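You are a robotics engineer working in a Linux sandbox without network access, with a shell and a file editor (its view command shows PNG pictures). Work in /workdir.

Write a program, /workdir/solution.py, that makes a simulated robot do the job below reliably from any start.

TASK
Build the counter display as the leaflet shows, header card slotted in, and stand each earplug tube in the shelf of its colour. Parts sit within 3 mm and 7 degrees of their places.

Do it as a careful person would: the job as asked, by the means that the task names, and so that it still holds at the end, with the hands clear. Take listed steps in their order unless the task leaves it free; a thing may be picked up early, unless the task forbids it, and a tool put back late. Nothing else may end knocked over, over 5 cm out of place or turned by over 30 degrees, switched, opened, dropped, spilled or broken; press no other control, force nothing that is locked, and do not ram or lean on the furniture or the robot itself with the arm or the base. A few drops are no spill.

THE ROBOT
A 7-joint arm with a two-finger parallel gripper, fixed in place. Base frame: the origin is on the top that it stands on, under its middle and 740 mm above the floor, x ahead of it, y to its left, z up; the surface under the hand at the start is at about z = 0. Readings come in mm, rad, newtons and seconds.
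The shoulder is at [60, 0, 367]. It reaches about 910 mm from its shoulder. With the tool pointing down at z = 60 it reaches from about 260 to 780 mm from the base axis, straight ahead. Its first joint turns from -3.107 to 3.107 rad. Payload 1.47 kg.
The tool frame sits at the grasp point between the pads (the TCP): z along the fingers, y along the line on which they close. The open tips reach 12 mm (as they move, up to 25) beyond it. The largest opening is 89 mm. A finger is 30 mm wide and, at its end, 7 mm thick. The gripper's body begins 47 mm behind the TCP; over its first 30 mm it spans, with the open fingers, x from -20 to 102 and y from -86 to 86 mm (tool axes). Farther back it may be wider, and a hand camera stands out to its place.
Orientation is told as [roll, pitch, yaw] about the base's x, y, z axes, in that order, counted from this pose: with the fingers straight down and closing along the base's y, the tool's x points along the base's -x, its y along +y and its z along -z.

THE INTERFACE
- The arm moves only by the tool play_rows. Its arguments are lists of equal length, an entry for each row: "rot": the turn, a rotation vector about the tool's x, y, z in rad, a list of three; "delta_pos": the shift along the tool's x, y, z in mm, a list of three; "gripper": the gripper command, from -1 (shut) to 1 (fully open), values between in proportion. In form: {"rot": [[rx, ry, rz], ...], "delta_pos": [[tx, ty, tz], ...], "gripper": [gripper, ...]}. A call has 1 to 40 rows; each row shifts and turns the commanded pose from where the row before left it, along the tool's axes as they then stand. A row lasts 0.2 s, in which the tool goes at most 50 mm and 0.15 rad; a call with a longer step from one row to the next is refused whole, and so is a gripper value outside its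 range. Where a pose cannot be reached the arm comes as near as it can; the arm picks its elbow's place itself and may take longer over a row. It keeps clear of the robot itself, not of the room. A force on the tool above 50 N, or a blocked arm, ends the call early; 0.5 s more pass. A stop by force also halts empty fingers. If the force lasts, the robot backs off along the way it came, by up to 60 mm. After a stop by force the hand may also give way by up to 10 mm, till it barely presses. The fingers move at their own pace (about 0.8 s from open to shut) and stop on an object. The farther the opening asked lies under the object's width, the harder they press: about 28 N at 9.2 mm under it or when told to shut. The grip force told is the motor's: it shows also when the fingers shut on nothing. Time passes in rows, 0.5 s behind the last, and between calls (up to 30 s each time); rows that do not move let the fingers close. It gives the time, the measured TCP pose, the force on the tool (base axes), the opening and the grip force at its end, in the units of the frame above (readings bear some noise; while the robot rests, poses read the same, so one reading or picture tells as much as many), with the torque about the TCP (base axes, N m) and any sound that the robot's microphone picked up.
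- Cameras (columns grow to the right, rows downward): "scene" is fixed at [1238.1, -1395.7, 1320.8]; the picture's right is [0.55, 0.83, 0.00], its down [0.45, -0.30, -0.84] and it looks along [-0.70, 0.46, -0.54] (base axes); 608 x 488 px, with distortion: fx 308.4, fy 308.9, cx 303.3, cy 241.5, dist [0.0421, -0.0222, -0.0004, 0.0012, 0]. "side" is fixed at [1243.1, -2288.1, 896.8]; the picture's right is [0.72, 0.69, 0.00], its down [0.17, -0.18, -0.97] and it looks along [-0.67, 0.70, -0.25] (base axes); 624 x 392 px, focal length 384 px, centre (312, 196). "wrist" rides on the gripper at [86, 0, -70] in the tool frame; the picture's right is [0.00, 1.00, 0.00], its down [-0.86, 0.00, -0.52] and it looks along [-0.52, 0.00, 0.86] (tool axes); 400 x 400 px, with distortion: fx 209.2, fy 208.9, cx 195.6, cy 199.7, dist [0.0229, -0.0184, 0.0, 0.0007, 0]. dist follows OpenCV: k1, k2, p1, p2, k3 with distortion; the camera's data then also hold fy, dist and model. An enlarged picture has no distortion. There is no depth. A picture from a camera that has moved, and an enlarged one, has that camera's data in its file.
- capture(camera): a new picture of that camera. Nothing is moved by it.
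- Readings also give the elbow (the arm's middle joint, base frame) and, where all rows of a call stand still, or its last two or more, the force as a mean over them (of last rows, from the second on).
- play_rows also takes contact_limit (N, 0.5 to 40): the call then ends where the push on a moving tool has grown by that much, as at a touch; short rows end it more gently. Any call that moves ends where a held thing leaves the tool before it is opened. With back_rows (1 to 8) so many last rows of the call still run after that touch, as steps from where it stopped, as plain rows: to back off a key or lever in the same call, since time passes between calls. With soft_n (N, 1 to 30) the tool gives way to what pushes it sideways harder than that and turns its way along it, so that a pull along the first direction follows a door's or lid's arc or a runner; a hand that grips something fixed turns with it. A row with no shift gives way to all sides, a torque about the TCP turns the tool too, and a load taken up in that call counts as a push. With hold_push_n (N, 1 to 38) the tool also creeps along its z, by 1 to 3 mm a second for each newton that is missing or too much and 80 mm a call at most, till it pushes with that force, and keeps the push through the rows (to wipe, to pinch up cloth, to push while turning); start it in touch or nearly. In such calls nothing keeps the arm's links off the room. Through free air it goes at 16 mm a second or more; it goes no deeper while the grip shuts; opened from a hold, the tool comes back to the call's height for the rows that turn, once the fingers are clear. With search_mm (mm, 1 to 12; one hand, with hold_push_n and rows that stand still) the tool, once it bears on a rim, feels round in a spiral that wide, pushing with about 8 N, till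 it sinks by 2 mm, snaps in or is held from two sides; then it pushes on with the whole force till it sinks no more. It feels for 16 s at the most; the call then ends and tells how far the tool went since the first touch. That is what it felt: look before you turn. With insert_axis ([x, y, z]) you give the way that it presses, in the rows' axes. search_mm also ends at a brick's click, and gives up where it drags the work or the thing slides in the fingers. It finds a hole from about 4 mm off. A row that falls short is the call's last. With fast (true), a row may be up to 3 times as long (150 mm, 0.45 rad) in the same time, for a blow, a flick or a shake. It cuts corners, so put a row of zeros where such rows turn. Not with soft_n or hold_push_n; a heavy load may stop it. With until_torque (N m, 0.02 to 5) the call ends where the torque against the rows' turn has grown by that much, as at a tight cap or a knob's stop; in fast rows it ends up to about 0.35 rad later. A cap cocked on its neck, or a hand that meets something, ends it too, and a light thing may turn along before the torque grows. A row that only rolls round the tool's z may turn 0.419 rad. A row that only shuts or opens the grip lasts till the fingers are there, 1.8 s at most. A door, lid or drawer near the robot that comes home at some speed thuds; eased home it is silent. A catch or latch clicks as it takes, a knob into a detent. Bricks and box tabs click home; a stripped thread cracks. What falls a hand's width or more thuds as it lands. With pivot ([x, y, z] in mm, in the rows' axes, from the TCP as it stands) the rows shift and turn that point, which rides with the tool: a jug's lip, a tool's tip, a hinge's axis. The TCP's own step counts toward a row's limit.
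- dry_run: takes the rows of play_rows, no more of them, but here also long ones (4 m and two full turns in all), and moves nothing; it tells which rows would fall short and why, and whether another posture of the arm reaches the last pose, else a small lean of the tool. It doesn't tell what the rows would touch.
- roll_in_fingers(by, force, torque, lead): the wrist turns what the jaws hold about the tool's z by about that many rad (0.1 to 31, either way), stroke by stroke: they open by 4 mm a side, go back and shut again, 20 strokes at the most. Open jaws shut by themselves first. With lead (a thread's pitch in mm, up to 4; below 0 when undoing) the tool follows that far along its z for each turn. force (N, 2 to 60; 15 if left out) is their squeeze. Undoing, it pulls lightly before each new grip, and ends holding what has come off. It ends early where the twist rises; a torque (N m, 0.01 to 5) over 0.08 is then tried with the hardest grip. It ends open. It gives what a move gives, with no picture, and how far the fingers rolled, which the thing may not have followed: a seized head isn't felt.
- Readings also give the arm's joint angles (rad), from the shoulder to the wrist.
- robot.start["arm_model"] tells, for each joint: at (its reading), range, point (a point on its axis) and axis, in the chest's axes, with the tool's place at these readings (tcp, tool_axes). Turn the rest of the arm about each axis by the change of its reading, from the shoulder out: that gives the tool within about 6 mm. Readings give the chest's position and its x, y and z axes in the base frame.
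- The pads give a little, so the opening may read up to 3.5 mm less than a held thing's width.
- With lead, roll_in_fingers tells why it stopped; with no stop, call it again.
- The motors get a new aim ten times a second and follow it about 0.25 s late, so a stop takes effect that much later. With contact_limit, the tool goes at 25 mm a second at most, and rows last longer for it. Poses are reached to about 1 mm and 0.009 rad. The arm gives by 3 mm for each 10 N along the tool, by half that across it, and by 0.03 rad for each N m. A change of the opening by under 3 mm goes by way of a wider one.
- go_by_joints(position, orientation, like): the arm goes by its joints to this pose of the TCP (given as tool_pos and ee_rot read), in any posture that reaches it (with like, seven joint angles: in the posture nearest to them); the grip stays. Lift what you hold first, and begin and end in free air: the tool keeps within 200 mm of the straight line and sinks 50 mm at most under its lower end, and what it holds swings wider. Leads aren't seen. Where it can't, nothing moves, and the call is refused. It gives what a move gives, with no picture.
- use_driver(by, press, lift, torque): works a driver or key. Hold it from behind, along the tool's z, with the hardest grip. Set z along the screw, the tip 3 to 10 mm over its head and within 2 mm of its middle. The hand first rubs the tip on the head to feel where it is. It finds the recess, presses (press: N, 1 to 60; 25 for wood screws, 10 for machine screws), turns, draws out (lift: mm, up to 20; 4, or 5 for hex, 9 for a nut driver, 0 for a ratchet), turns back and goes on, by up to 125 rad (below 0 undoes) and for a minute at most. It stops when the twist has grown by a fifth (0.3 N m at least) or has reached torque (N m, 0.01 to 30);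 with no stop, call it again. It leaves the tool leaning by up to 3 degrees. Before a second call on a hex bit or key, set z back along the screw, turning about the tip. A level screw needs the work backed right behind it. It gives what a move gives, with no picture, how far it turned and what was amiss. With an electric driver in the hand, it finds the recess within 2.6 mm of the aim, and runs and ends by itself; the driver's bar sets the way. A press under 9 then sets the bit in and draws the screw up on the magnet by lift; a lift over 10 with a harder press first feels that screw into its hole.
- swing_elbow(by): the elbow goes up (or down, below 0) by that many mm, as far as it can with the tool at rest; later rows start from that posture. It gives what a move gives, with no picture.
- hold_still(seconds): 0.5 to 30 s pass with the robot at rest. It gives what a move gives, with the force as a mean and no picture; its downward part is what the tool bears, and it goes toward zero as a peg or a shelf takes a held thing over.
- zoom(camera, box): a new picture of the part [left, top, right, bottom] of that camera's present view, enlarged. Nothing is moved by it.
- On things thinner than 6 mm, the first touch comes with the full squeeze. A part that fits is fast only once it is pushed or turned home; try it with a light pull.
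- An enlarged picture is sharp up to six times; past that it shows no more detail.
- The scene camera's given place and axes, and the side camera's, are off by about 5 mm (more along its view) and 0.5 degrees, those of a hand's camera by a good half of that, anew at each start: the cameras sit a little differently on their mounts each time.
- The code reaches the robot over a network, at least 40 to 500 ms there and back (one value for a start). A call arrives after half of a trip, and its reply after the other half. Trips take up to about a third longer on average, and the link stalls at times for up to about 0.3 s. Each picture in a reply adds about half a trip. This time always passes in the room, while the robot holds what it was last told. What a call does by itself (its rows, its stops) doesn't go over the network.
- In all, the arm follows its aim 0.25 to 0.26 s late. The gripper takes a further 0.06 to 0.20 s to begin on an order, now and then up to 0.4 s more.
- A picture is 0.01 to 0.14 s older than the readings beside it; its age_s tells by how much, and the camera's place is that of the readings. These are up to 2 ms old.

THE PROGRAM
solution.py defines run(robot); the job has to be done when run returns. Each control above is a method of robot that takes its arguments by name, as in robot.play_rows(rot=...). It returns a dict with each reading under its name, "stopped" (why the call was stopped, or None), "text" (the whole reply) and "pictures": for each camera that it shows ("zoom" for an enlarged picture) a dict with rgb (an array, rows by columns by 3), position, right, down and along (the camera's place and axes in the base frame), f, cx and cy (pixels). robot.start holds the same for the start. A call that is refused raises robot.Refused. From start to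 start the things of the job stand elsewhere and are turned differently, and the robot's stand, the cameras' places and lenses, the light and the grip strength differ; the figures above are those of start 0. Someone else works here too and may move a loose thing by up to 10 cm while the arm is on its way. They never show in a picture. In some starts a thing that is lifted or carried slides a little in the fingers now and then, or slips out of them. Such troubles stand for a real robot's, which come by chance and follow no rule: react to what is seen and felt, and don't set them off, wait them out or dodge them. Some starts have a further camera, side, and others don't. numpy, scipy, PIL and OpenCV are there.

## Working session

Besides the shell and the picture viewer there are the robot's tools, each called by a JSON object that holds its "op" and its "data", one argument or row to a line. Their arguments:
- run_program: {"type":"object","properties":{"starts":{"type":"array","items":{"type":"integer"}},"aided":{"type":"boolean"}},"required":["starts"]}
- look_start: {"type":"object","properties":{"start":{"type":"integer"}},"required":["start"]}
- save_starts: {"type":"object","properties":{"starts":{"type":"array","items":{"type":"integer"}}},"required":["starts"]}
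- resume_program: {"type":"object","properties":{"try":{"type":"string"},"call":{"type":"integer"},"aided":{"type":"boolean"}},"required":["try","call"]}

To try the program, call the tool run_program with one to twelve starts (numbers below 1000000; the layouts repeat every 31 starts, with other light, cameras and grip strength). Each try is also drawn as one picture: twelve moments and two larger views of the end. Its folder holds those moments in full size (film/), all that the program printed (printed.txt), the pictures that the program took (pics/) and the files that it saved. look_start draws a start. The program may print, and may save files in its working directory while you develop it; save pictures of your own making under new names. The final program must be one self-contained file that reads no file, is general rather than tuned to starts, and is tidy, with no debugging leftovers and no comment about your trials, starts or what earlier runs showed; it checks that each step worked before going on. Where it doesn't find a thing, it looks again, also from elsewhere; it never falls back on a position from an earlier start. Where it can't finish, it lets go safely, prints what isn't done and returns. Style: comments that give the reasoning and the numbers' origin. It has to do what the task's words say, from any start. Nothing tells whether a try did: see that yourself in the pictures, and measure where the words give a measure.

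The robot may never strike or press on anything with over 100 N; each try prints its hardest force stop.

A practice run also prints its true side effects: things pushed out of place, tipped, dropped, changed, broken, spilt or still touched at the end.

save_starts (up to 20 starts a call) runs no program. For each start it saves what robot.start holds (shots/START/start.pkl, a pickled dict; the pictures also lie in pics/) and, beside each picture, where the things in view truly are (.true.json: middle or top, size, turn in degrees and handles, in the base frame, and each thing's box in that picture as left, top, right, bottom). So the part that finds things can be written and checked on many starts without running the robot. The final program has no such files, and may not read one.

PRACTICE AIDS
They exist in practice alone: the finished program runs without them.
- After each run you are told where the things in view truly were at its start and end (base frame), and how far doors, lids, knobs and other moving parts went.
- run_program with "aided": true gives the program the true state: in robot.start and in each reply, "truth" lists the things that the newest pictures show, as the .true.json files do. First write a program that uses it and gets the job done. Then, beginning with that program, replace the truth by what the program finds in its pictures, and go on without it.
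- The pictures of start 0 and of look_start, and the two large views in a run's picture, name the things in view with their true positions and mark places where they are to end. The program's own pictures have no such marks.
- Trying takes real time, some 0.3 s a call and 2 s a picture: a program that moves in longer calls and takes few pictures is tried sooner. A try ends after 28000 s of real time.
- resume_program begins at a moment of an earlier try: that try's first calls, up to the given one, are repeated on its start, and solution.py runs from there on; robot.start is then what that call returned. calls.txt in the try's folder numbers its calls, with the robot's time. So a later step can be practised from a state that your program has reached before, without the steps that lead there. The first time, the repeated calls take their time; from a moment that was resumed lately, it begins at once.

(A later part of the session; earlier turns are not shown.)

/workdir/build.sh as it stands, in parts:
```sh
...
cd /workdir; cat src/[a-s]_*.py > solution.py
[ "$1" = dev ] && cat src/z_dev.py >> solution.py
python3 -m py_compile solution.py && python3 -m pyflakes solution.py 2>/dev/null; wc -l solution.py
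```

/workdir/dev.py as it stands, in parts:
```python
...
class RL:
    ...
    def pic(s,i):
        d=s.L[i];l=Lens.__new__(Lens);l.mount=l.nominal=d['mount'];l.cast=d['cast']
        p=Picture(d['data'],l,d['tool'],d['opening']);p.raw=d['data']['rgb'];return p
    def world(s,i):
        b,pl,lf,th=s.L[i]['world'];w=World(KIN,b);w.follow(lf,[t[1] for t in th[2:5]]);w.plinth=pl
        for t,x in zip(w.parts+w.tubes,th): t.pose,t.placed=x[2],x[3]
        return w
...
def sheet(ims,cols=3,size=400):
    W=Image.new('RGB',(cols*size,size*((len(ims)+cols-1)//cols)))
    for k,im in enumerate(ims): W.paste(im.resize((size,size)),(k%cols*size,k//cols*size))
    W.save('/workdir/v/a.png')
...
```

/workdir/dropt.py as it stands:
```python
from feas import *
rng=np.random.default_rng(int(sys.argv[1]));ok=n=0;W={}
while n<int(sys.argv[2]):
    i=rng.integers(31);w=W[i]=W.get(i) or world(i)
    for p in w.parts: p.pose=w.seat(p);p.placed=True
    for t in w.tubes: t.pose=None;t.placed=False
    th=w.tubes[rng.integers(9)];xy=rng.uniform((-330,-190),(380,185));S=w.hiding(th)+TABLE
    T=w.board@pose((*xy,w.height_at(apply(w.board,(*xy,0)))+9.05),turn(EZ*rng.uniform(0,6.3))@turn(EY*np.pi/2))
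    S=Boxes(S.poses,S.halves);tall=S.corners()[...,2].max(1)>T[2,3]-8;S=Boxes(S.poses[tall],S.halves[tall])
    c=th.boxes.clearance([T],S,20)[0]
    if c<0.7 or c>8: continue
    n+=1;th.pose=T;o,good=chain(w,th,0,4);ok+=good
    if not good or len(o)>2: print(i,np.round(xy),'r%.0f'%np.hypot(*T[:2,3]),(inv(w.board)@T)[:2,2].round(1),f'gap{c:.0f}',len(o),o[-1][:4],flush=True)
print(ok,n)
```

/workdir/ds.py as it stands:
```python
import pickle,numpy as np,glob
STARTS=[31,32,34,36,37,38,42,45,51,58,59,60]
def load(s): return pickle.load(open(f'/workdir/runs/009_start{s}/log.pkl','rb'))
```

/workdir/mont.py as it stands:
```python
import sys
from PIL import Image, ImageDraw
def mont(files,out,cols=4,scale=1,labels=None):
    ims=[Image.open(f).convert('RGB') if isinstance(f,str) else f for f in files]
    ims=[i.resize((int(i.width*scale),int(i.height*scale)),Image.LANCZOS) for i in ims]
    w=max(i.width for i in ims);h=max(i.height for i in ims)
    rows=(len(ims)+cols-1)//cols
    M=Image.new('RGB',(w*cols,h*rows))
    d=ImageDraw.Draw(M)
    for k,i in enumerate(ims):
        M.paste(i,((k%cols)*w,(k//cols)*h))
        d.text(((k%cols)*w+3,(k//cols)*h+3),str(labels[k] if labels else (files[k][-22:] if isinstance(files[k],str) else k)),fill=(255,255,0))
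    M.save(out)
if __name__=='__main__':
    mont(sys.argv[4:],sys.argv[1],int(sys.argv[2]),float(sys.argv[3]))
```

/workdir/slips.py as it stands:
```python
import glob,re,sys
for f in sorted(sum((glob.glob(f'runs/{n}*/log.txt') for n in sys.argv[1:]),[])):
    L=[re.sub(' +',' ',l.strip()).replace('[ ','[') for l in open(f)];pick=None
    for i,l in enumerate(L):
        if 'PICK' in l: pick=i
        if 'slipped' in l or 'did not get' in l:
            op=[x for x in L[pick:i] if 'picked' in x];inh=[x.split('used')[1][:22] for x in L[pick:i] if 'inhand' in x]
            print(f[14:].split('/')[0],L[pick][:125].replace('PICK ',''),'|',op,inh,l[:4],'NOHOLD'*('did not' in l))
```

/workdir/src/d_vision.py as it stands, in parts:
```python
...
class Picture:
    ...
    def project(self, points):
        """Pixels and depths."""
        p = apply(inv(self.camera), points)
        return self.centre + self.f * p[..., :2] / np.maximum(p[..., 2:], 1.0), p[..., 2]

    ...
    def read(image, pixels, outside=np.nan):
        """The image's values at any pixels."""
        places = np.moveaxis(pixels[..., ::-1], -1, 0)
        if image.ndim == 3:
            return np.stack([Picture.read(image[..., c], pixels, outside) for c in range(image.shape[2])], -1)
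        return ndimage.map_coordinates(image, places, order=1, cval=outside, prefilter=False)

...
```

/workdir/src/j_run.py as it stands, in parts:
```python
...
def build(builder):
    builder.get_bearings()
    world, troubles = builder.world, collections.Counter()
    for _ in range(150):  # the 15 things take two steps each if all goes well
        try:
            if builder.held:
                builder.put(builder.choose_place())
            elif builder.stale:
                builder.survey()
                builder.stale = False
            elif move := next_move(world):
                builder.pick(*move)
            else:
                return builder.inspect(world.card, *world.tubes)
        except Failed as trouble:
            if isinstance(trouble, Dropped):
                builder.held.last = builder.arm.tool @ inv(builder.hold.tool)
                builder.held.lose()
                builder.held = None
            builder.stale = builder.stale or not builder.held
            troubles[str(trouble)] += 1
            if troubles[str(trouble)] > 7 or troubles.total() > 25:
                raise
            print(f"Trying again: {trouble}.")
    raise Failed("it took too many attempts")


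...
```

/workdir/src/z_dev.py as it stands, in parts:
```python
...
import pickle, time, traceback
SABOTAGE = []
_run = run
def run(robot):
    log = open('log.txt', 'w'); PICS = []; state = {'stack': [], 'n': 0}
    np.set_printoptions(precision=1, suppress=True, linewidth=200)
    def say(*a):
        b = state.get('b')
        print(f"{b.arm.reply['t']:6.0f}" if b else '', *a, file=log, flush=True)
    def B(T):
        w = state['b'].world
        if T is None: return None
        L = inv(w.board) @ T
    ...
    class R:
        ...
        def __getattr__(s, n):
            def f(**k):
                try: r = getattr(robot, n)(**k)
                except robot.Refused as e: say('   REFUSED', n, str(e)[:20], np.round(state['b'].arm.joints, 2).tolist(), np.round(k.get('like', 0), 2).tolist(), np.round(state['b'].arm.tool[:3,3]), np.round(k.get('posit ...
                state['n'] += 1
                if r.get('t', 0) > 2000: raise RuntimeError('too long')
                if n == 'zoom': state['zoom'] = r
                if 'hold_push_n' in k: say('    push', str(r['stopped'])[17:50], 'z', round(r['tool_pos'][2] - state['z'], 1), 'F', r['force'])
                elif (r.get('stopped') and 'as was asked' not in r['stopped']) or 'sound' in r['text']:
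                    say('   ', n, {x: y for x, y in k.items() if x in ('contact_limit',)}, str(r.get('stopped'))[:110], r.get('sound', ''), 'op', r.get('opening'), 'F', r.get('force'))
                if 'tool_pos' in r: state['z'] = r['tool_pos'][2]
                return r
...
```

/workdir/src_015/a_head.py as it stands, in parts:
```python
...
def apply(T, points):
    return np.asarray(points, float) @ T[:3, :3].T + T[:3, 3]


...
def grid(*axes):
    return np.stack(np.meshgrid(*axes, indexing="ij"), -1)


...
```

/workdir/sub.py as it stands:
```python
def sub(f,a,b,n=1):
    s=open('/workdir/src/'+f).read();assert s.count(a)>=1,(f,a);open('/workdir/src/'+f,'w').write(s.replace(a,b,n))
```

```bash
cd /workdir && sleep 45; cut -c1-330 o0.txt; python3 - <<'E'
from sub import sub
sub('z_dev.py',"SABOTAGE = []\n","SABOTAGE = []; MODE = 'plates'\n")
sub('z_dev.py',"    log = open('log.txt', 'w');","""    rr = np.random.default_rng(int(robot.start['pictures']['wrist']['rgb'].sum()))
    if MODE == 'plates': SABOTAGE[:] = [(Side, rr.integers(2)), (Shelf, rr.integers(3)), (Card, 0)]
    log = open('log.txt', 'w');""")
sub('z_dev.py',"> 2000: raise","> 3000: raise")
E
./build.sh dev
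```

```text
1 76 blue shelf [ 372 -161 36] l0.65 c12.8 o49>S [ 96 -185 37] l0.60 12s
3 84 red shelf [374 -71 36] l0.50 c9.2 o49>S [ 143 -185 32] l0.30 11s | blue tube [ -18 -166 30] l0.87 c3.8 o31>F [-11 12 137] l0.70 5s | green tube [308 170 31] l0.43 c11.2 o31>S [185 13 42] l0.43 12s
5 66 green shelf [356 16 37] l0.49 c8.8 o49>S [ 139 -185 31] l0.45 9s
6 86 green shelf [ 11 149 35] l0.14 c8.2 o49>S [255 110 37] l0.00 8s
7 74 blue tube [370 -46 32] l0.57 c9.5 o41>S [196 -42 46] l1.00 13s
11 83 green tube [ 341 -178 32] l0.57 c5.8 o31>S [275 66 46] l1.00 6s | red tube [-109 171 43] l0.36 c6.1 o31>S [274 66 52] l0.90 7s
14 58 green tube [372 -3 30] l0.03 c9.7 o31>S [185 -3 41] l0.03 10s
1982 solution.py
```

{"op": "run_program", "data": {
  "starts": [62,64,65,70,71,72,75,77],
  "aided": true
}}

```text
start 62: the program ran to its end; ended at 1662 s after 907 calls; force stops 0; side effects: none; picture: runs/017_start62/film.png
truly, at the start (base frame, mm): stepped side middle [220.0, 230.0, 76.0], turned 0.0 degrees; stepped side middle [300.0, 230.0, 76.0], turned 0.0 degrees; display shelf middle [695.0, 260.0, 19.0], turned 0.0 degrees; display shelf middle [647.0, 367.0, 19.0], turned 178.0 degrees; earplug tube middle [710.0, 62.0, 27.0], turned -4.0 degrees; earplug tube middle [601.0, 120.0, 38.0], turned 50.0 degrees; display shelf middle [695.0, 190.0, 19.0], turned 0.0 degrees; earplug tube middle [791.0, 54.0, 27.0], turned -124.0 degrees; earplug tube middle [387.0, 61.0, 9.0], turned 178.0 degrees; earplug tube middle [837.0, 58.0, 27.0], turned 129.0 degrees; header card middle [260.0, 342.0, 51.0], turned 0.0 degrees
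truly, at the end (base frame, mm): stepped side middle [546.0, 229.0, 81.0], turned 0.0 degrees; stepped side middle [395.0, 229.0, 81.0], turned 0.0 degrees; display shelf middle [470.0, 183.0, 47.0], turned 180.0 degrees; earplug tube middle [828.0, 170.0, 27.0], turned -165.0 degrees; earplug tube middle [260.0, 192.0, 20.0], turned -1.0 degrees; earplug tube middle [255.0, 301.0, 38.0], turned -165.0 degrees; display shelf middle [470.0, 221.0, 72.0], turned 0.0 degrees; earplug tube middle [185.0, 163.0, 38.0], turned -79.0 degrees; earplug tube middle [710.0, 62.0, 27.0], turned -4.0 degrees; earplug tube middle [601.0, 120.0, 38.0], turned 50.0 degrees; display shelf middle [470.0, 259.0, 97.0], turned 0.0 degrees; earplug tube middle [791.0, 54.0, 27.0], turned -124.0 degrees; earplug tube middle [387.0, 61.0, 9.0], turned 178.0 degrees; earplug tube middle [837.0, 58.0, 27.0], turned 129.0 degrees; header card middle [258.0, 390.0, 27.0], turned 0.0 degrees; display plinth middle [470.0, 230.0, 19.0], turned 0.0 degrees
Stopped: the header card was not found.
Not in place: header card, blue tube, blue tube, blue tube, green tube, green tube, green tube, red tube, red tube, red tube

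start 64: the program ran to its end; ended at 1834 s after 1077 calls; force stops 0; side effects: none; picture: runs/017_start64/film.png
truly, at the start (base frame, mm): stepped side middle [247.0, 148.0, 76.0], turned -45.0 degrees; stepped side middle [304.0, 92.0, 76.0], turned -45.0 degrees; display shelf middle [605.0, -166.0, 19.0], turned -45.0 degrees; earplug tube middle [542.0, -367.0, 27.0], turned -71.0 degrees; display shelf middle [683.0, -119.0, 19.0], turned 141.0 degrees; earplug tube middle [438.0, 112.0, 38.0], turned -91.0 degrees; earplug tube middle [567.0, -54.0, 38.0], turned 37.0 degrees; earplug tube middle [494.0, -386.0, 27.0], turned 60.0 degrees; display shelf middle [555.0, -216.0, 19.0], turned -45.0 degrees; earplug tube middle [475.0, -338.0, 27.0], turned -173.0 degrees; earplug tube middle [264.0, -108.0, 27.0], turned -120.0 degrees; earplug tube middle [605.0, -391.0, 27.0], turned -9.0 degrees; header card middle [355.0, 199.0, 51.0], turned -45.0 degrees; display leaflet middle [635.0, 156.0, 133.0], turned -44.0 degrees; display plinth middle [424.0, -28.0, 19.0], turned -45.0 degrees; display board middle [424.0, -28.0, 12.0], turned -45.0 degrees
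truly, at the end (base frame, mm): stepped side middle [477.0, -81.0, 81.0], turned -45.0 degrees; stepped side middle [370.0, 24.0, 81.0], turned -45.0 degrees; display shelf middle [391.0, -61.0, 47.0], turned -45.0 degrees; earplug tube middle [542.0, -367.0, 27.0], turned -71.0 degrees; earplug tube middle [288.0, 240.0, 20.0], turned 33.0 degrees; earplug tube middle [245.0, 233.0, 38.0], turned 53.0 degrees; display shelf middle [418.0, -35.0, 72.0], turned 135.0 degrees; earplug tube middle [523.0, -213.0, 20.0], turned 154.0 degrees; earplug tube middle [567.0, -54.0, 38.0], turned 37.0 degrees; earplug tube middle [494.0, -386.0, 27.0], turned 60.0 degrees; display shelf middle [444.0, -8.0, 97.0], turned -45.0 degrees; earplug tube middle [475.0, -338.0, 27.0], turned -173.0 degrees; earplug tube middle [264.0, -108.0, 27.0], turned -120.0 degrees; earplug tube middle [605.0, -391.0, 27.0], turned -9.0 degrees; header card middle [395.0, 202.0, 15.0], turned -45.0 degrees; display plinth middle [424.0, -28.0, 19.0], turned -45.0 degrees
Stopped: there is no way to grasp the header card.
Not in place: header card, blue tube, blue tube, blue tube, green tube, green tube, green tube, red tube, red tube, red tube

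start 65: the program ran to its end; ended at 1895 s after 1009 calls; force stops 0; side effects: none; picture: runs/017_start65/film.png
truly, at the start (base frame, mm): stepped side middle [220.0, 180.0, 76.0], turned 0.0 degrees; stepped side middle [300.0, 180.0, 76.0], turned 0.0 degrees; display shelf middle [854.0, 116.0, 13.0], turned -110.0 degrees; earplug tube middle [435.0, 12.0, 9.0], turned 7.0 degrees; earplug tube middle [269.0, 255.0, 38.0], turned 153.0 degrees; earplug tube middle [180.0, 109.0, 38.0], turned 56.0 degrees; display shelf middle [698.0, 243.0, 19.0], turned -23.0 degrees; earplug tube middle [258.0, 136.0, 38.0], turned 144.0 degrees; earplug tube middle [783.0, 350.0, 9.0], turned 5.0 degrees; earplug tube middle [380.0, 305.0, 38.0], turned -172.0 degrees; display shelf middle [695.0, 140.0, 19.0], turned 0.0 degrees; earplug tube middle [778.0, 43.0, 38.0], turned -115.0 degrees; earplug tube middle [276.0, 70.0, 38.0], turned 25.0 degrees; earplug tube middle [432.0, 286.0, 38.0], turned 83.0 degrees; header card middle [260.0, 292.0, 51.0], turned 0.0 degrees; display plinth middle [470.0, 180.0, 19.0], turned 0.0 degrees
truly, at the end (base frame, mm): stepped side middle [211.0, 180.0, 76.0], turned 0.0 degrees; stepped side middle [247.0, 192.0, 66.0], turned 0.0 degrees; display shelf middle [854.0, 116.0, 13.0], turned -110.0 degrees; earplug tube middle [435.0, 12.0, 9.0], turned 7.0 degrees; earplug tube middle [243.0, 270.0, 20.0], turned -84.0 degrees; earplug tube middle [180.0, 109.0, 38.0], turned 56.0 degrees; display shelf middle [698.0, 243.0, 19.0], turned -23.0 degrees; earplug tube middle [254.0, 116.0, 20.0], turned 152.0 degrees; earplug tube middle [783.0, 350.0, 9.0], turned 5.0 degrees; earplug tube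 middle [380.0, 305.0, 38.0], turned -172.0 degrees; display shelf middle [695.0, 140.0, 19.0], turned 0.0 degrees; earplug tube middle [778.0, 43.0, 38.0], turned -115.0 degrees; earplug tube middle [276.0, 70.0, 38.0], turned 25.0 degrees; earplug tube middle [432.0, 286.0, 38.0], turned 83.0 degrees; header card middle [260.0, 292.0, 51.0], turned 0.0 degrees; display plinth middle [470.0, 180.0, 19.0], turned 0.0 degrees
CRASH ^^^^^^^^^^^^^^^^^^^^^^
  File "solution.py", line 1563, in check_plinth
    board = fit(pictures, BOARD_SHAPES, world.board, leeway, (5, 3, 1.5), hiding)
  File "solution.py", line 508, in fit
    lens, T = pictures[0].lens, guess.copy()
              ~~~~~~~~^^^
IndexError: list index out of range

start 70: the program ran to its end; ended at 923 s after 568 calls; force stops 0; side effects: none; picture: runs/017_start70/film.png
truly, at the start (base frame, mm): stepped side middle [247.0, 148.0, 76.0], turned -45.0 degrees; stepped side middle [304.0, 92.0, 76.0], turned -45.0 degrees; display shelf middle [605.0, -166.0, 19.0], turned -45.0 degrees; earplug tube middle [576.0, -20.0, 38.0], turned 144.0 degrees; earplug tube middle [370.0, 264.0, 9.0], turned -36.0 degrees; earplug tube middle [366.0, 108.0, 38.0], turned -43.0 degrees; display shelf middle [712.0, -104.0, 17.0], turned 48.0 degrees; earplug tube middle [336.0, 53.0, 38.0], turned -157.0 degrees; earplug tube middle [707.0, -242.0, 27.0], turned 48.0 degrees; earplug tube middle [298.0, -70.0, 38.0], turned -79.0 degrees; display shelf middle [555.0, -216.0, 19.0], turned -45.0 degrees; earplug tube middle [460.0, -339.0, 27.0], turned -83.0 degrees; earplug tube middle [467.0, 106.0, 38.0], turned -63.0 degrees; earplug tube middle [511.0, -353.0, 27.0], turned -158.0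 degrees; header card middle [355.0, 199.0, 51.0], turned -45.0 degrees; display leaflet middle [623.0, 164.0, 133.0], turned -48.0 degrees
truly, at the end (base frame, mm): stepped side middle [372.0, 25.0, 81.0], turned -45.0 degrees; stepped side middle [477.0, -82.0, 81.0], turned -45.0 degrees; display shelf middle [392.0, -61.0, 47.0], turned -45.0 degrees; earplug tube middle [576.0, -20.0, 38.0], turned 144.0 degrees; earplug tube middle [369.0, 264.0, 9.0], turned -36.0 degrees; earplug tube middle [366.0, 108.0, 38.0], turned -43.0 degrees; display shelf middle [419.0, -35.0, 72.0], turned -45.0 degrees; earplug tube middle [336.0, 53.0, 38.0], turned -157.0 degrees; earplug tube middle [707.0, -242.0, 27.0], turned 48.0 degrees; earplug tube middle [298.0, -70.0, 38.0], turned -79.0 degrees; display shelf middle [445.0, -7.0, 97.0], turned -45.0 degrees; earplug tube middle [460.0, -339.0, 27.0], turned -83.0 degrees; earplug tube middle [467.0, 106.0, 38.0], turned -63.0 degrees; earplug tube middle [511.0, -353.0, 27.0], turned -158.0 degrees; header card middle [368.0, 208.0, 22.0], turned -53.0 degrees; display plinth middle [425.0, -28.0, 19.0], turned -45.0 degrees
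Stopped: the header card was not found.
Not in place: header card, blue tube, blue tube, blue tube, green tube, green tube, green tube, red tube, red tube, red tube

start 71: the program ran to its end; ended at 1725 s after 869 calls; force stops 0; side effects: none; picture: runs/017_start71/film.png
truly, at the start (base frame, mm): stepped side middle [70.0, 280.0, 76.0], turned 0.0 degrees; stepped side middle [150.0, 280.0, 76.0], turned 0.0 degrees; display shelf middle [717.0, 172.0, 8.0], turned 114.0 degrees; earplug tube middle [494.0, 319.0, 38.0], turned 38.0 degrees; earplug tube middle [298.0, 395.0, 38.0], turned -65.0 degrees; display shelf middle [644.0, 373.0, 19.0], turned 36.0 degrees; earplug tube middle [516.0, 282.0, 38.0], turned 14.0 degrees; earplug tube middle [640.0, 145.0, 38.0], turned -44.0 degrees; display shelf middle [545.0, 240.0, 19.0], turned 0.0 degrees; earplug tube middle [555.0, 81.0, 27.0], turned 137.0 degrees; earplug tube middle [601.0, 70.0, 27.0], turned -149.0 degrees; header card middle [110.0, 392.0, 51.0], turned 0.0 degrees; display plinth middle [320.0, 280.0, 19.0], turned 0.0 degrees; display board middle [320.0, 280.0, 12.0], turned 0.0 degrees; display leaflet middle [279.0, 536.0, 133.0], turned -1.0 degrees
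truly, at the end (base frame, mm): stepped side middle [61.0, 279.0, 76.0], turned 0.0 degrees; stepped side middle [94.0, 282.0, 69.0], turned 3.0 degrees; display shelf middle [717.0, 172.0, 8.0], turned 114.0 degrees; earplug tube middle [494.0, 319.0, 38.0], turned 38.0 degrees; earplug tube middle [97.0, 356.0, 38.0], turned 137.0 degrees; earplug tube middle [298.0, 395.0, 38.0], turned -65.0 degrees; display shelf middle [644.0, 373.0, 19.0], turned 36.0 degrees; earplug tube middle [22.0, 337.0, 38.0], turned -91.0 degrees; earplug tube middle [516.0, 282.0, 38.0], turned 14.0 degrees; earplug tube middle [640.0, 145.0, 38.0], turned -44.0 degrees; display shelf middle [545.0, 240.0, 19.0], turned 0.0 degrees; earplug tube middle [555.0, 81.0, 27.0], turned 137.0 degrees; earplug tube middle [199.0, 259.0, 38.0], turned 44.0 degrees; earplug tube middle [601.0, 70.0, 27.0], turned -149.0 degrees; header card middle [110.0, 392.0, 51.0], turned 0.0 degrees; display plinth middle [320.0, 280.0, 19.0], turned 0.0 degrees
Stopped: the wood side was not found.
Not in place: wood side, wood side, red shelf, green shelf, blue shelf, header card, blue tube, blue tube, blue tube, green tube, green tube, green tube, red tube, red tube, red tube

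start 72: the program ran to its end; ended at 1913 s after 1055 calls; force stops 0; side effects: none; picture: runs/017_start72/film.png
truly, at the start (base frame, mm): stepped side middle [247.0, 148.0, 76.0], turned -45.0 degrees; stepped side middle [304.0, 92.0, 76.0], turned -45.0 degrees; display shelf middle [605.0, -166.0, 19.0], turned -45.0 degrees; earplug tube middle [503.0, -323.0, 27.0], turned -175.0 degrees; earplug tube middle [221.0, -116.0, 27.0], turned 154.0 degrees; display shelf middle [747.0, -151.0, 18.0], turned 98.0 degrees; earplug tube middle [439.0, -199.0, 38.0], turned 5.0 degrees; display shelf middle [555.0, -216.0, 19.0], turned -45.0 degrees; earplug tube middle [289.0, -69.0, 38.0], turned -69.0 degrees; earplug tube middle [260.0, -91.0, 27.0], turned -11.0 degrees; earplug tube middle [645.0, -352.0, 27.0], turned 174.0 degrees; header card middle [355.0, 199.0, 51.0], turned -45.0 degrees; display plinth middle [424.0, -28.0, 19.0], turned -45.0 degrees; display board middle [424.0, -28.0, 12.0], turned -45.0 degrees
truly, at the end (base frame, mm): stepped side middle [225.0, 190.0, 93.0], turned -44.0 degrees; stepped side middle [258.0, 179.0, 47.0], turned -50.0 degrees; display shelf middle [592.0, -152.0, 19.0], turned -44.0 degrees; earplug tube middle [503.0, -323.0, 27.0], turned -175.0 degrees; earplug tube middle [181.0, 173.0, 38.0], turned -53.0 degrees; earplug tube middle [221.0, -116.0, 27.0], turned 154.0 degrees; display shelf middle [734.0, -133.0, 18.0], turned 98.0 degrees; earplug tube middle [206.0, 95.0, 20.0], turned -35.0 degrees; earplug tube middle [613.0, -5.0, 27.0], turned 79.0 degrees; earplug tube middle [426.0, -185.0, 38.0], turned 7.0 degrees; display shelf middle [543.0, -201.0, 19.0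], turned -44.0 degrees; earplug tube middle [276.0, -59.0, 38.0], turned -68.0 degrees; earplug tube middle [260.0, -91.0, 27.0], turned -11.0 degrees; earplug tube middle [645.0, -352.0, 27.0], turned 174.0 degrees; header card middle [335.0, 212.0, 51.0], turned -44.0 degrees; display plinth middle [408.0, -15.0, 19.0], turned -44.0 degrees
Stopped: there is no way to grasp the wood side.
Not in place: wood side, wood side, red shelf, green shelf, blue shelf, header card, blue tube, blue tube, blue tube, green tube, green tube, green tube, red tube, red tube, red tube

start 75: the program ran to its end; ended at 1157 s after 661 calls; force stops 0; side effects: none; picture: runs/017_start75/film.png
truly, at the start (base frame, mm): display shelf middle [545.0, 310.0, 19.0], turned 0.0 degrees; earplug tube middle [688.0, 306.0, 9.0], turned 86.0 degrees; earplug tube middle [264.0, 118.0, 27.0], turned -70.0 degrees; earplug tube middle [195.0, 250.0, 38.0], turned -61.0 degrees; display shelf middle [518.0, 399.0, 19.0], turned -178.0 degrees; earplug tube middle [646.0, 126.0, 27.0], turned 48.0 degrees; earplug tube middle [569.0, 113.0, 27.0], turned 102.0 degrees; display shelf middle [545.0, 240.0, 19.0], turned 0.0 degrees; earplug tube middle [657.0, 232.0, 38.0], turned 180.0 degrees; earplug tube middle [247.0, 172.0, 38.0], turned 142.0 degrees; earplug tube middle [493.0, 170.0, 38.0], turned 50.0 degrees; header card middle [110.0, 392.0, 51.0], turned 0.0 degrees; display plinth middle [320.0, 280.0, 19.0], turned 0.0 degrees; display board middle [320.0, 280.0, 12.0], turned 0.0 degrees
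truly, at the end (base frame, mm): stepped side middle [395.0, 281.0, 81.0], turned 0.0 degrees; stepped side middle [245.0, 280.0, 81.0], turned 0.0 degrees; display shelf middle [320.0, 235.0, 47.0], turned 0.0 degrees; earplug tube middle [688.0, 306.0, 9.0], turned 86.0 degrees; earplug tube middle [264.0, 118.0, 27.0], turned -70.0 degrees; earplug tube middle [195.0, 250.0, 38.0], turned -61.0 degrees; display shelf middle [320.0, 273.0, 72.0], turned 0.0 degrees; earplug tube middle [3.0, 349.0, 20.0], turned -73.0 degrees; earplug tube middle [646.0, 126.0, 27.0], turned 48.0 degrees; earplug tube middle [569.0, 113.0, 27.0], turned 102.0 degrees; display shelf middle [319.0, 311.0, 97.0], turned 180.0 degrees; earplug tube middle [647.0, 237.0, 38.0], turned -169.0 degrees; earplug tube middle [247.0, 172.0, 38.0], turned 142.0 degrees; earplug tube middle [493.0, 170.0, 38.0], turned 50.0 degrees; header card middle [136.0, 353.0, 25.0], turned -2.0 degrees; display plinth middle [320.0, 281.0, 19.0], turned 0.0 degrees
Stopped: the header card was not found.
Not in place: header card, blue tube, blue tube, blue tube, green tube, green tube, green tube, red tube, red tube, red tube

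start 77: the program ran to its end; ended at 1133 s after 679 calls; force stops 0; side effects: none; picture: runs/017_start77/film.png
truly, at the start (base frame, mm): stepped side middle [70.0, 280.0, 76.0], turned 0.0 degrees; stepped side middle [150.0, 280.0, 76.0], turned 0.0 degrees; display shelf middle [545.0, 310.0, 19.0], turned 0.0 degrees; earplug tube middle [628.0, 81.0, 27.0], turned -80.0 degrees; display shelf middle [545.0, 380.0, 19.0], turned 0.0 degrees; earplug tube middle [717.0, 180.0, 27.0], turned -48.0 degrees; earplug tube middle [579.0, 89.0, 27.0], turned 138.0 degrees; display shelf middle [545.0, 240.0, 19.0], turned 0.0 degrees; earplug tube middle [577.0, 170.0, 38.0], turned 0.0 degrees; earplug tube middle [336.0, 384.0, 38.0], turned 105.0 degrees; earplug tube middle [685.0, 268.0, 27.0], turned -88.0 degrees; header card middle [110.0, 392.0, 51.0], turned 0.0 degrees; display plinth middle [320.0, 280.0, 19.0], turned 0.0 degrees; display board middle [320.0, 280.0, 12.0], turned 0.0 degrees
truly, at the end (base frame, mm): stepped side middle [245.0, 279.0, 81.0], turned 0.0 degrees; stepped side middle [395.0, 279.0, 81.0], turned 0.0 degrees; display shelf middle [320.0, 233.0, 47.0], turned 0.0 degrees; earplug tube middle [628.0, 81.0, 27.0], turned -80.0 degrees; earplug tube middle [200.0, 210.0, 38.0], turned 109.0 degrees; earplug tube middle [196.0, 298.0, 38.0], turned -11.0 degrees; display shelf middle [320.0, 271.0, 72.0], turned -180.0 degrees; earplug tube middle [260.0, 150.0, 38.0], turned 164.0 degrees; earplug tube middle [717.0, 180.0, 27.0], turned -48.0 degrees; earplug tube middle [579.0, 89.0, 27.0], turned 138.0 degrees; display shelf middle [319.0, 309.0, 97.0], turned -180.0 degrees; earplug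 tube middle [577.0, 170.0, 38.0], turned 0.0 degrees; earplug tube middle [336.0, 384.0, 38.0], turned 105.0 degrees; earplug tube middle [685.0, 268.0, 27.0], turned -88.0 degrees; header card middle [118.0, 379.0, 23.0], turned 2.0 degrees; display plinth middle [320.0, 279.0, 19.0], turned 0.0 degrees
Stopped: the header card was not found.
Not in place: header card, blue tube, blue tube, blue tube, green tube, green tube, green tube, red tube, red tube, red tube
```

```bash
cd /workdir; for s in 62 70 75 77 64; do echo "== $s"; awk '/PICK header card/{f=1} f' runs/017_start$s/log.txt | grep -vE "LOCATE|REFUSED|tube" | sed 's/  */ /g; s/\[ /[/g; s/header card/hc/g; s/Trying again: //' | cut -c1-130 | sed -n '3,11p'; done
```

```text
== 62
 1103 SABOTAGE
 1103 !!!! sabotage.
 1138 plausible hc False #131 0.25/1573 263 col 0.24 [0.3 47.7 105.1] tilt6 yaw-0
 1138 plausible hc False #131 0.37/1438 420 col 0.13 [-212. 122.4 12.4] tilt69 yaw-0
 1138 plausible hc False #131 0.22/2718 390 col 0.00 [-263.5 3.5 18.7] tilt89v yaw90
 1171 !!!! the hc was not found.
 1212 plausible hc False #142 0.19/2007 221 col 0.05 [-4.6 46.6 104.6] tilt1 yaw0
 1212 plausible hc False #142 0.41/1967 650 col 0.30 [-211.8 123. 10.6] tilt68 yaw0
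 1212 plausible hc False #142 0.40/1965 627 col 0.29 [-212.8 121.1 15. ] tilt73 yaw-1
== 70
 588 SABOTAGE
 588 !!!! sabotage.
 621 plausible hc False #70 0.19/1860 206 col 0.04 [10.9 48. 105. ] tilt11 yaw1
 621 plausible hc False #70 0.38/3417 1027 col 0.19 [-213.2 87.5 23.4] tilt87v yaw172
 621 plausible hc False #70 0.38/3426 1027 col 0.20 [-213. 87.1 24.8] tilt86v yaw172
 621 !!!! the hc was not found.
 662 plausible hc False #78 0.21/1895 244 col 0.17 [4.5 46.6 104.1] tilt8 yaw1
 662 plausible hc False #78 0.38/2715 827 col 0.38 [-212.4 86.9 25.3] tilt86v yaw-7
 662 plausible hc False #78 0.38/2719 828 col 0.38 [-212.4 86.9 25.4] tilt86v yaw173
== 75
 760 SABOTAGE
 760 !!!! sabotage.
 795 plausible hc False #80 0.27/1507 280 col 0.22 [-3.4 50. 105.6] tilt5 yaw-0
 795 plausible hc False #80 0.40/2570 811 col 0.32 [-181.7 115.6 25.1] tilt90v yaw178
 795 plausible hc False #80 0.39/2578 808 col 0.33 [-181.9 115.7 24.2] tilt89 yaw-2
 828 !!!! the hc was not found.
 867 plausible hc False #91 0.22/1875 260 col 0.07 [-13. 49.2 104. ] tilt1 yaw-0
 867 plausible hc False #91 0.37/2495 732 col 0.27 [-181.5 115.2 23.6] tilt89 yaw-2
 867 plausible hc False #91 0.37/2511 728 col 0.27 [-182.6 114.9 26.6] tilt90v yaw178
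== 77
 778 SABOTAGE
 778 !!!! sabotage.
 810 plausible hc False #97 0.23/2626 387 col 0.00 [-205.3 142.1 15.6] tilt16 yaw-2
 810 plausible hc False #97 0.42/3245 1088 col 0.19 [-203.9 140.6 21.2] tilt88 yaw-178
 810 plausible hc False #97 0.42/3240 1097 col 0.20 [-203.6 140.5 21.5] tilt89 yaw-178
 810 !!!! the hc was not found.
 856 plausible hc False #105 0.26/1585 291 col 0.01 [-0.2 46.5 106.4] tilt4 yaw0
 856 plausible hc False #105 0.45/2752 1005 col 0.16 [-203.9 140.5 22.1] tilt89 yaw2
 856 plausible hc False #105 0.44/2754 1005 col 0.16 [-203.9 140.5 22. ] tilt89 yaw2
== 64
 1129 SABOTAGE
 1129 !!!! sabotage.
 1158 plausible hc False #146 0.26/1821 324 col 0.07 [13.8 48. 105.4] tilt2 yaw-0
 1158 plausible hc True #146 0.36/1829 511 col 0.56 [-184.5 103.1 33.8] tilt71v yaw180
 1158 plausible hc True #146 0.36/1842 518 col 0.56 [-184.8 103. 34.2] tilt71v yaw180
 1188 plausible hc True #149 0.37/1560 455 col 0.85 [-184.2 104.5 27.6] tilt72v yaw-0
 1188 close hc #149 0.37/1560 [-184.2 104.5 27.6] tilt72v yaw-0 [err [-0.4 -0.7 0.3] tilt 108/110]
 1254 again #156 0.63/190 [-0.4 0.4 0. ] [err [-0.7 -0.1 -0.6] tilt 62/63]
 1263 picked 17.4
```

```bash
cd /workdir && cat > t.py <<'E'
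from dev import *
ims=[]
for s,i,c in ((62,142,(-212,160,25)),(70,70,(-213,90,25)),(75,80,(-182,80,25)),(77,97,(-204,100,22)),(64,146,(-184,80,25))):
    r=RL(f'017_start{s}');w=r.world(i);c=apply(w.board,c);P=sorted([r.pic(k) for k in range(i-7,i+1)],key=lambda p:np.linalg.norm(p.project(c)[0]-(200,150)))
    for p in P[:2]:
        u=np.clip(p.project(c)[0].astype(int),90,310);ims.append(Image.fromarray(p.raw[u[1]-90:u[1]+90,u[0]-90:u[0]+90]).resize((300,300),Image.BICUBIC))
        v=p.project(c+grid((-20,0,20),(-20,0,20),[0]).reshape(-1,3))[0];ch=p.read(p.chroma-p.lens.cast,v);print(s,np.median(ch,0).round(2),round(np.median(p.read(p.light,v))-np.median(p.light),2),end='; ')
sheet(ims,5,240)
E
python3 t.py
```

```text
62 [-0.1   0.33] -0.28; 62 [-0.06  0.29] -0.15; 70 [-0.01  0.21] -0.18; 70 [-0.1   0.31] -0.34; 75 [-0.07  0.3 ] -0.28; 75 [-0.1   0.34] -0.04; 77 [-0.07  0.29] -0.1; 77 [-0.1   0.36] -0.21; 64 [ 0.17 -0.26] 0.27; 64 [ 0.17 -0.26] 0.28; 
```

View /workdir/v/a.png

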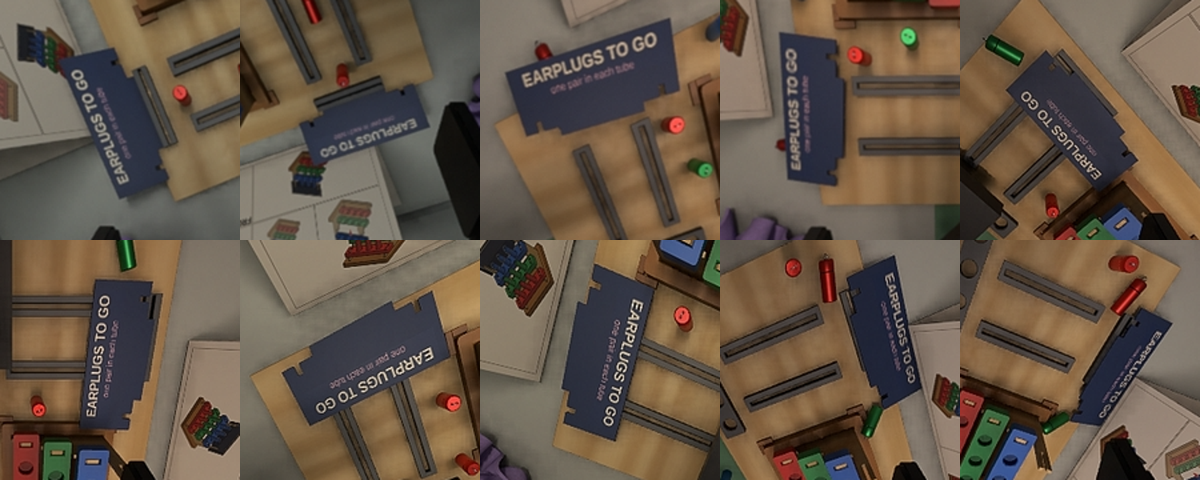

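```bash
cd /workdir && ls && wc -l src/*.py && cat build.sh && cat src/a_head.py src/b_arm.py
```

```text
__pycache__
build.sh
det.py
dev.py
drops.py
dropt.py
ds.py
feas.py
lg.sh
lib0.py
lint.py
loc.py
mont.py
o0.txt
o1.txt
ortho.py
pics
runs
shots
slips.py
solution.py
src
src_013
src_015
start0
sub.py
summ.py
t.py
t2.py
t3.py
t4.py
tab.py
v
   101 src/a_head.py
   167 src/b_arm.py
    71 src/c_boxes.py
   211 src/d_vision.py
   116 src/d_wedges.py
   158 src/e_parts.py
   173 src/f_find.py
   352 src/g_plan.py
   219 src/h_work.py
   216 src/i_build.py
    82 src/j_run.py
    43 src/t1.py
    54 src/t2.py
    40 src/t3.py
    38 src/t4.py
    17 src/t5.py
   116 src/z_dev.py
  2174 total
#!/bin/bash
# build.sh [dev]
cd /workdir; cat src/[a-s]_*.py > solution.py
[ "$1" = dev ] && cat src/z_dev.py >> solution.py
python3 -m py_compile solution.py && python3 -m pyflakes solution.py 2>/dev/null; wc -l solution.py
"""Builds the counter display and fills it with the earplug tubes."""
import collections
import functools
import itertools

import cv2
import numpy as np
from numpy.linalg import inv
from scipy import ndimage
from scipy.spatial.transform import Rotation

# ---------------------------------------------------------------------------
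# Geometry helpers.  Lengths are mm, angles rad; a pose is a 4 x 4 matrix.
# ---------------------------------------------------------------------------
EX, EY, EZ = np.eye(3)
TOOL_DOWN = np.diag([-1.0, 1.0, -1.0])  # the tool's axes at roll = pitch = yaw = 0


def turn(vector):
    return Rotation.from_rotvec(vector).as_matrix()


def turn_of(matrix):
    return Rotation.from_matrix(matrix[..., :3, :3]).as_rotvec()


def turning(start, end):
    """The shortest turn from one direction to another."""
    axis = np.cross(start, end)
    return turn(unit(axis) * np.arctan2(np.linalg.norm(axis), start @ end))


def pose(place=(0, 0, 0), axes=np.eye(3)):
    T = np.eye(4)
    T[:3, :3], T[:3, 3] = axes, place
    return T


def apply(T, points):
    return np.asarray(points, float) @ T[:3, :3].T + T[:3, 3]


def placed(poses, points):
    """The points under each of the poses."""
    return points @ poses[:, :3, :3].transpose(0, 2, 1) + poses[:, None, :3, 3]


def moved(poses, shifts, turns, pivots):
    """The poses, or copies of one pose, each turned about its pivot and then shifted."""
    motions = np.tile(np.eye(4), (len(turns), 1, 1))
    motions[:, :3, :3] = turn(turns)
    motions[:, :3, 3] = shifts + pivots - (motions[:, :3, :3] @ np.asarray(pivots, float)[..., None])[..., 0]
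    return motions @ poses


def shifted(T, by):
    return pose(T[:3, 3] + by, T[:3, :3])


def raised(poses, by):
    return pose((0, 0, by)) @ poses


def unit(v):
    return v / np.maximum(np.linalg.norm(v, axis=-1, keepdims=True), 1e-9)


def gap(A, B):
    """Distance and angle between two poses."""
    return np.linalg.norm(A[:3, 3] - B[:3, 3]), np.linalg.norm(turn_of(inv(A) @ B))


def between(A, B, share):
    return pose(A[:3, 3] + share * (B[:3, 3] - A[:3, 3]), A[:3, :3] @ turn(share * turn_of(inv(A) @ B)))


def level(x, y, yaw, z=0.0):
    return pose((x, y, z), turn(EZ * yaw))


def grid(*axes):
    return np.stack(np.meshgrid(*axes, indexing="ij"), -1)


def tool_axes(heading, tilt=0.0, roll=0.0):
    """Fingers down with the camera's side towards `heading`; tilt > 0 raises the camera's side."""
    return turn(EZ * (heading + np.pi)) @ turn(EY * tilt) @ turn(EX * roll) @ TOOL_DOWN


class Failed(Exception):
    """A step did not work; the caller may try it in another way."""


class NoWay(Failed):
    """The hand can't get to a pose; it has touched nothing."""


class Dropped(Failed):
    """The held thing has left the fingers."""


# ---------------------------------------------------------------------------
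# The arm
# ---------------------------------------------------------------------------
FULL_OPENING = 89.0
STRETCH = np.array([0.7] * 6 + [1.6])  # the most that each joint turns in one move by the joints
WITHOUT_SWING = [0, 1, 3, 4, 5, 6]     # all joints but the one that swings the elbow sideways


def tip_reach(opening):
    """How far the tips stand beyond the TCP: they swing on 55 mm links, from 12 mm to 25 mm."""
    return np.sqrt(55.0 ** 2 - (opening / 2 - 9.0) ** 2) - 30.0


class Kinematics:
    """The arm's model from robot.start, for many poses at once."""

    def __init__(self, start):
        model, chest = start["arm_model"], np.array(start["chest position"], float)
        self.zero, self.limits = np.array(model["at"]), np.array(model["range"])
        self.points, self.axes = np.array(model["point"]) + chest, unit(np.array(model["axis"]))
        self.tool = pose(np.array(model["tcp"]) + chest,
                         Rotation.from_matrix(np.array(model["tool_axes"]).T).as_matrix())

    def forward(self, q):
        """Tool poses, and each joint's point and axis, for rows of joint angles."""
        R, t = np.tile(np.eye(3), (len(q), 1, 1)), np.zeros((len(q), 3))
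        points, axes = [], []
        for i in range(7):
            points.append(R @ self.points[i] + t)
            axes.append(R @ self.axes[i])
            R = R @ turn(np.outer(q[:, i] - self.zero[i], self.axes[i]))
            t = points[-1] - R @ self.points[i]
        T = np.tile(np.eye(4), (len(q), 1, 1))
        T[:, :3, :3], T[:, :3, 3] = R, t
        return T @ self.tool, np.stack(points, 1), np.stack(axes, 1)

    def inverse(self, T):
        """Joint angles with the elbow up, and whether they reach the poses.

        Joint 3 stays at zero, unless the elbow has to swing because joint 7 is at the end of its range."""
        T = np.reshape(T, (-1, 4, 4))
        wrist = T[:, :3, 3] - 247 * T[:, :3, 2]  # joint 6 lies 247 mm behind the TCP
        bearing = np.arctan2(wrist[:, 1], wrist[:, 0] - self.points[0, 0])
        q = np.tile([0, 0.2, 0, 1.9, 0, 1.0, 0], (len(T), 1))
        q[:, 0] = bearing
        q[:, 6] = bearing - np.arctan2(-T[:, 1, 1], -T[:, 0, 1]) - 1.5 * np.pi
        reached = self.solve(T, q, np.arange(len(T)), WITHOUT_SWING)
        q[:, 6] = (q[:, 6] + np.pi) % (2 * np.pi) - np.pi
        end = self.limits[6, 1] - 0.1
        beyond = np.flatnonzero(reached & (np.abs(q[:, 6]) > end))
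        q[:, 6] = np.clip(q[:, 6], -end, end)
        reached[beyond] = self.solve(T, q, beyond, [0, 1, 2, 3, 4, 5])[beyond]
        return q, reached

    def solve(self, T, q, rows, free):
        """Damped Newton steps on the given rows and joints of q; 300 mm count as 1 rad."""
        reached = np.zeros(len(T), bool)
        for _ in range(30):
            if not len(rows):
                break
            F, points, axes = self.forward(q[rows])
            miss = np.hstack([(T[rows] - F)[:, :3, 3] / 300,
                              turn_of(T[rows, :3, :3] @ F[:, :3, :3].transpose(0, 2, 1))])
            J = np.concatenate([np.cross(axes, F[:, None, :3, 3] - points) / 300, axes], 2)[:, free]
            step = np.linalg.solve(J @ J.transpose(0, 2, 1) + 2e-4 * np.eye(6), J @ miss[..., None])[..., 0]
            q[np.ix_(rows, free)] += step * np.minimum(1, 0.5 / (np.abs(step).max(1, keepdims=True) + 1e-9))
            q[:, :6] = np.clip(q[:, :6], self.limits[:6, 0] + 0.02, self.limits[:6, 1] - 0.02)
            reached[rows] = np.linalg.norm(miss, axis=1) < 1e-3
            rows = rows[~reached[rows]]
        return reached


class Arm:
    """Moves the tool to poses in the base frame and keeps the newest readings."""

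    def __init__(self, robot):
        self.robot, self.reply = robot, robot.start
        self.kinematics = Kinematics(robot.start)
        self.grip = 1.0
        self.holding = None   # the width of the thing in the fingers
        self.aim = self.tool  # the commanded pose, from which rows count

    @property
    def tool(self):
        return pose(self.reply["tool_pos"], Rotation.from_euler("xyz", self.reply["ee_rot"]).as_matrix() @ TOOL_DOWN)

    @property
    def joints(self):
        return np.array(self.reply["joint angles"], float)

    @property
    def opening(self):
        return self.reply["opening"]

    @property
    def force(self):
        return np.array(self.reply["force"], float)

    def play(self, poses, rest=0, **options):
        """Runs one row for each pose, then `rest` rows that stand still; tells why it stopped early."""
        poses = list(poses) or [self.aim]
        poses += poses[-1:] * rest
        for first in range(0, len(poses), 40):
            part = poses[first:first + 40]
            steps = [inv(A) @ B for A, B in zip([self.aim] + part, part)]
            self.reply = self.robot.play_rows(rot=[turn_of(S).tolist() for S in steps],
                                              delta_pos=[S[:3, 3].tolist() for S in steps],
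                                              gripper=[self.grip] * len(steps), **options)
            stopped = self.reply["stopped"]
            far, turned = gap(part[-1], self.tool)
            self.aim = part[-1]
            if stopped or far > 6 or turned > 0.04 or "hold_push_n" in options:
                self.aim = self.tool
            self.check_hold()
            if stopped:
                return stopped
        return None

    def steps(self, waypoints, step=40.0):
        """Rows along straight lines, within the 50 mm and 0.15 rad that a row may take."""
        rows, here = [], self.aim
        for there in waypoints:
            far, turned = gap(here, there)
            count = max(1, int(np.ceil(max(far / step, turned / 0.13))))
            rows += [between(here, there, (i + 1) / count) for i in range(count)]
            here = there
        return rows

    def move(self, *waypoints, step=40.0, rest=0, **options):
        return self.play(self.steps(waypoints, step), rest, **options)

    def jump(self, target, like):
        """Goes by the joints: this lands more exactly than rows and undoes any drift of the elbow."""
        like = np.clip(like, *self.kinematics.limits.T)
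        try:
            self.reply = self.robot.go_by_joints(
                position=target[:3, 3].tolist(), like=like.tolist(),
                orientation=Rotation.from_matrix(target[:3, :3] @ TOOL_DOWN).as_euler("xyz").tolist())
        except self.robot.Refused as refusal:
            raise NoWay(f"a move by the joints was refused: {refusal}")
        stopped = self.reply["stopped"]
        self.aim = self.tool if stopped else target
        self.check_hold()
        self.check_arrival(stopped, target)

    def glide(self, *waypoints):
        """Goes along straight lines through free air."""
        self.check_arrival(self.move(*waypoints), waypoints[-1])

    def check_arrival(self, stopped, target):
        if stopped:  # up, away from whatever was met
            self.move(raised(self.aim, 100), contact_limit=10)
            raise Failed(f"a move was stopped: {stopped}")
        if gap(self.tool, target)[0] > 6:
            raise NoWay("the arm fell short of a pose")

    def check_hold(self):
        if self.holding and self.opening < 0.4 * self.holding:
            self.holding = None
            raise Dropped("it slipped out of the fingers")

    def open_to(self, opening):
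        self.holding = None
        self.grip = float(np.clip(2 * opening / FULL_OPENING - 1, -1, 1))
        self.play([self.aim], rest=2)
```

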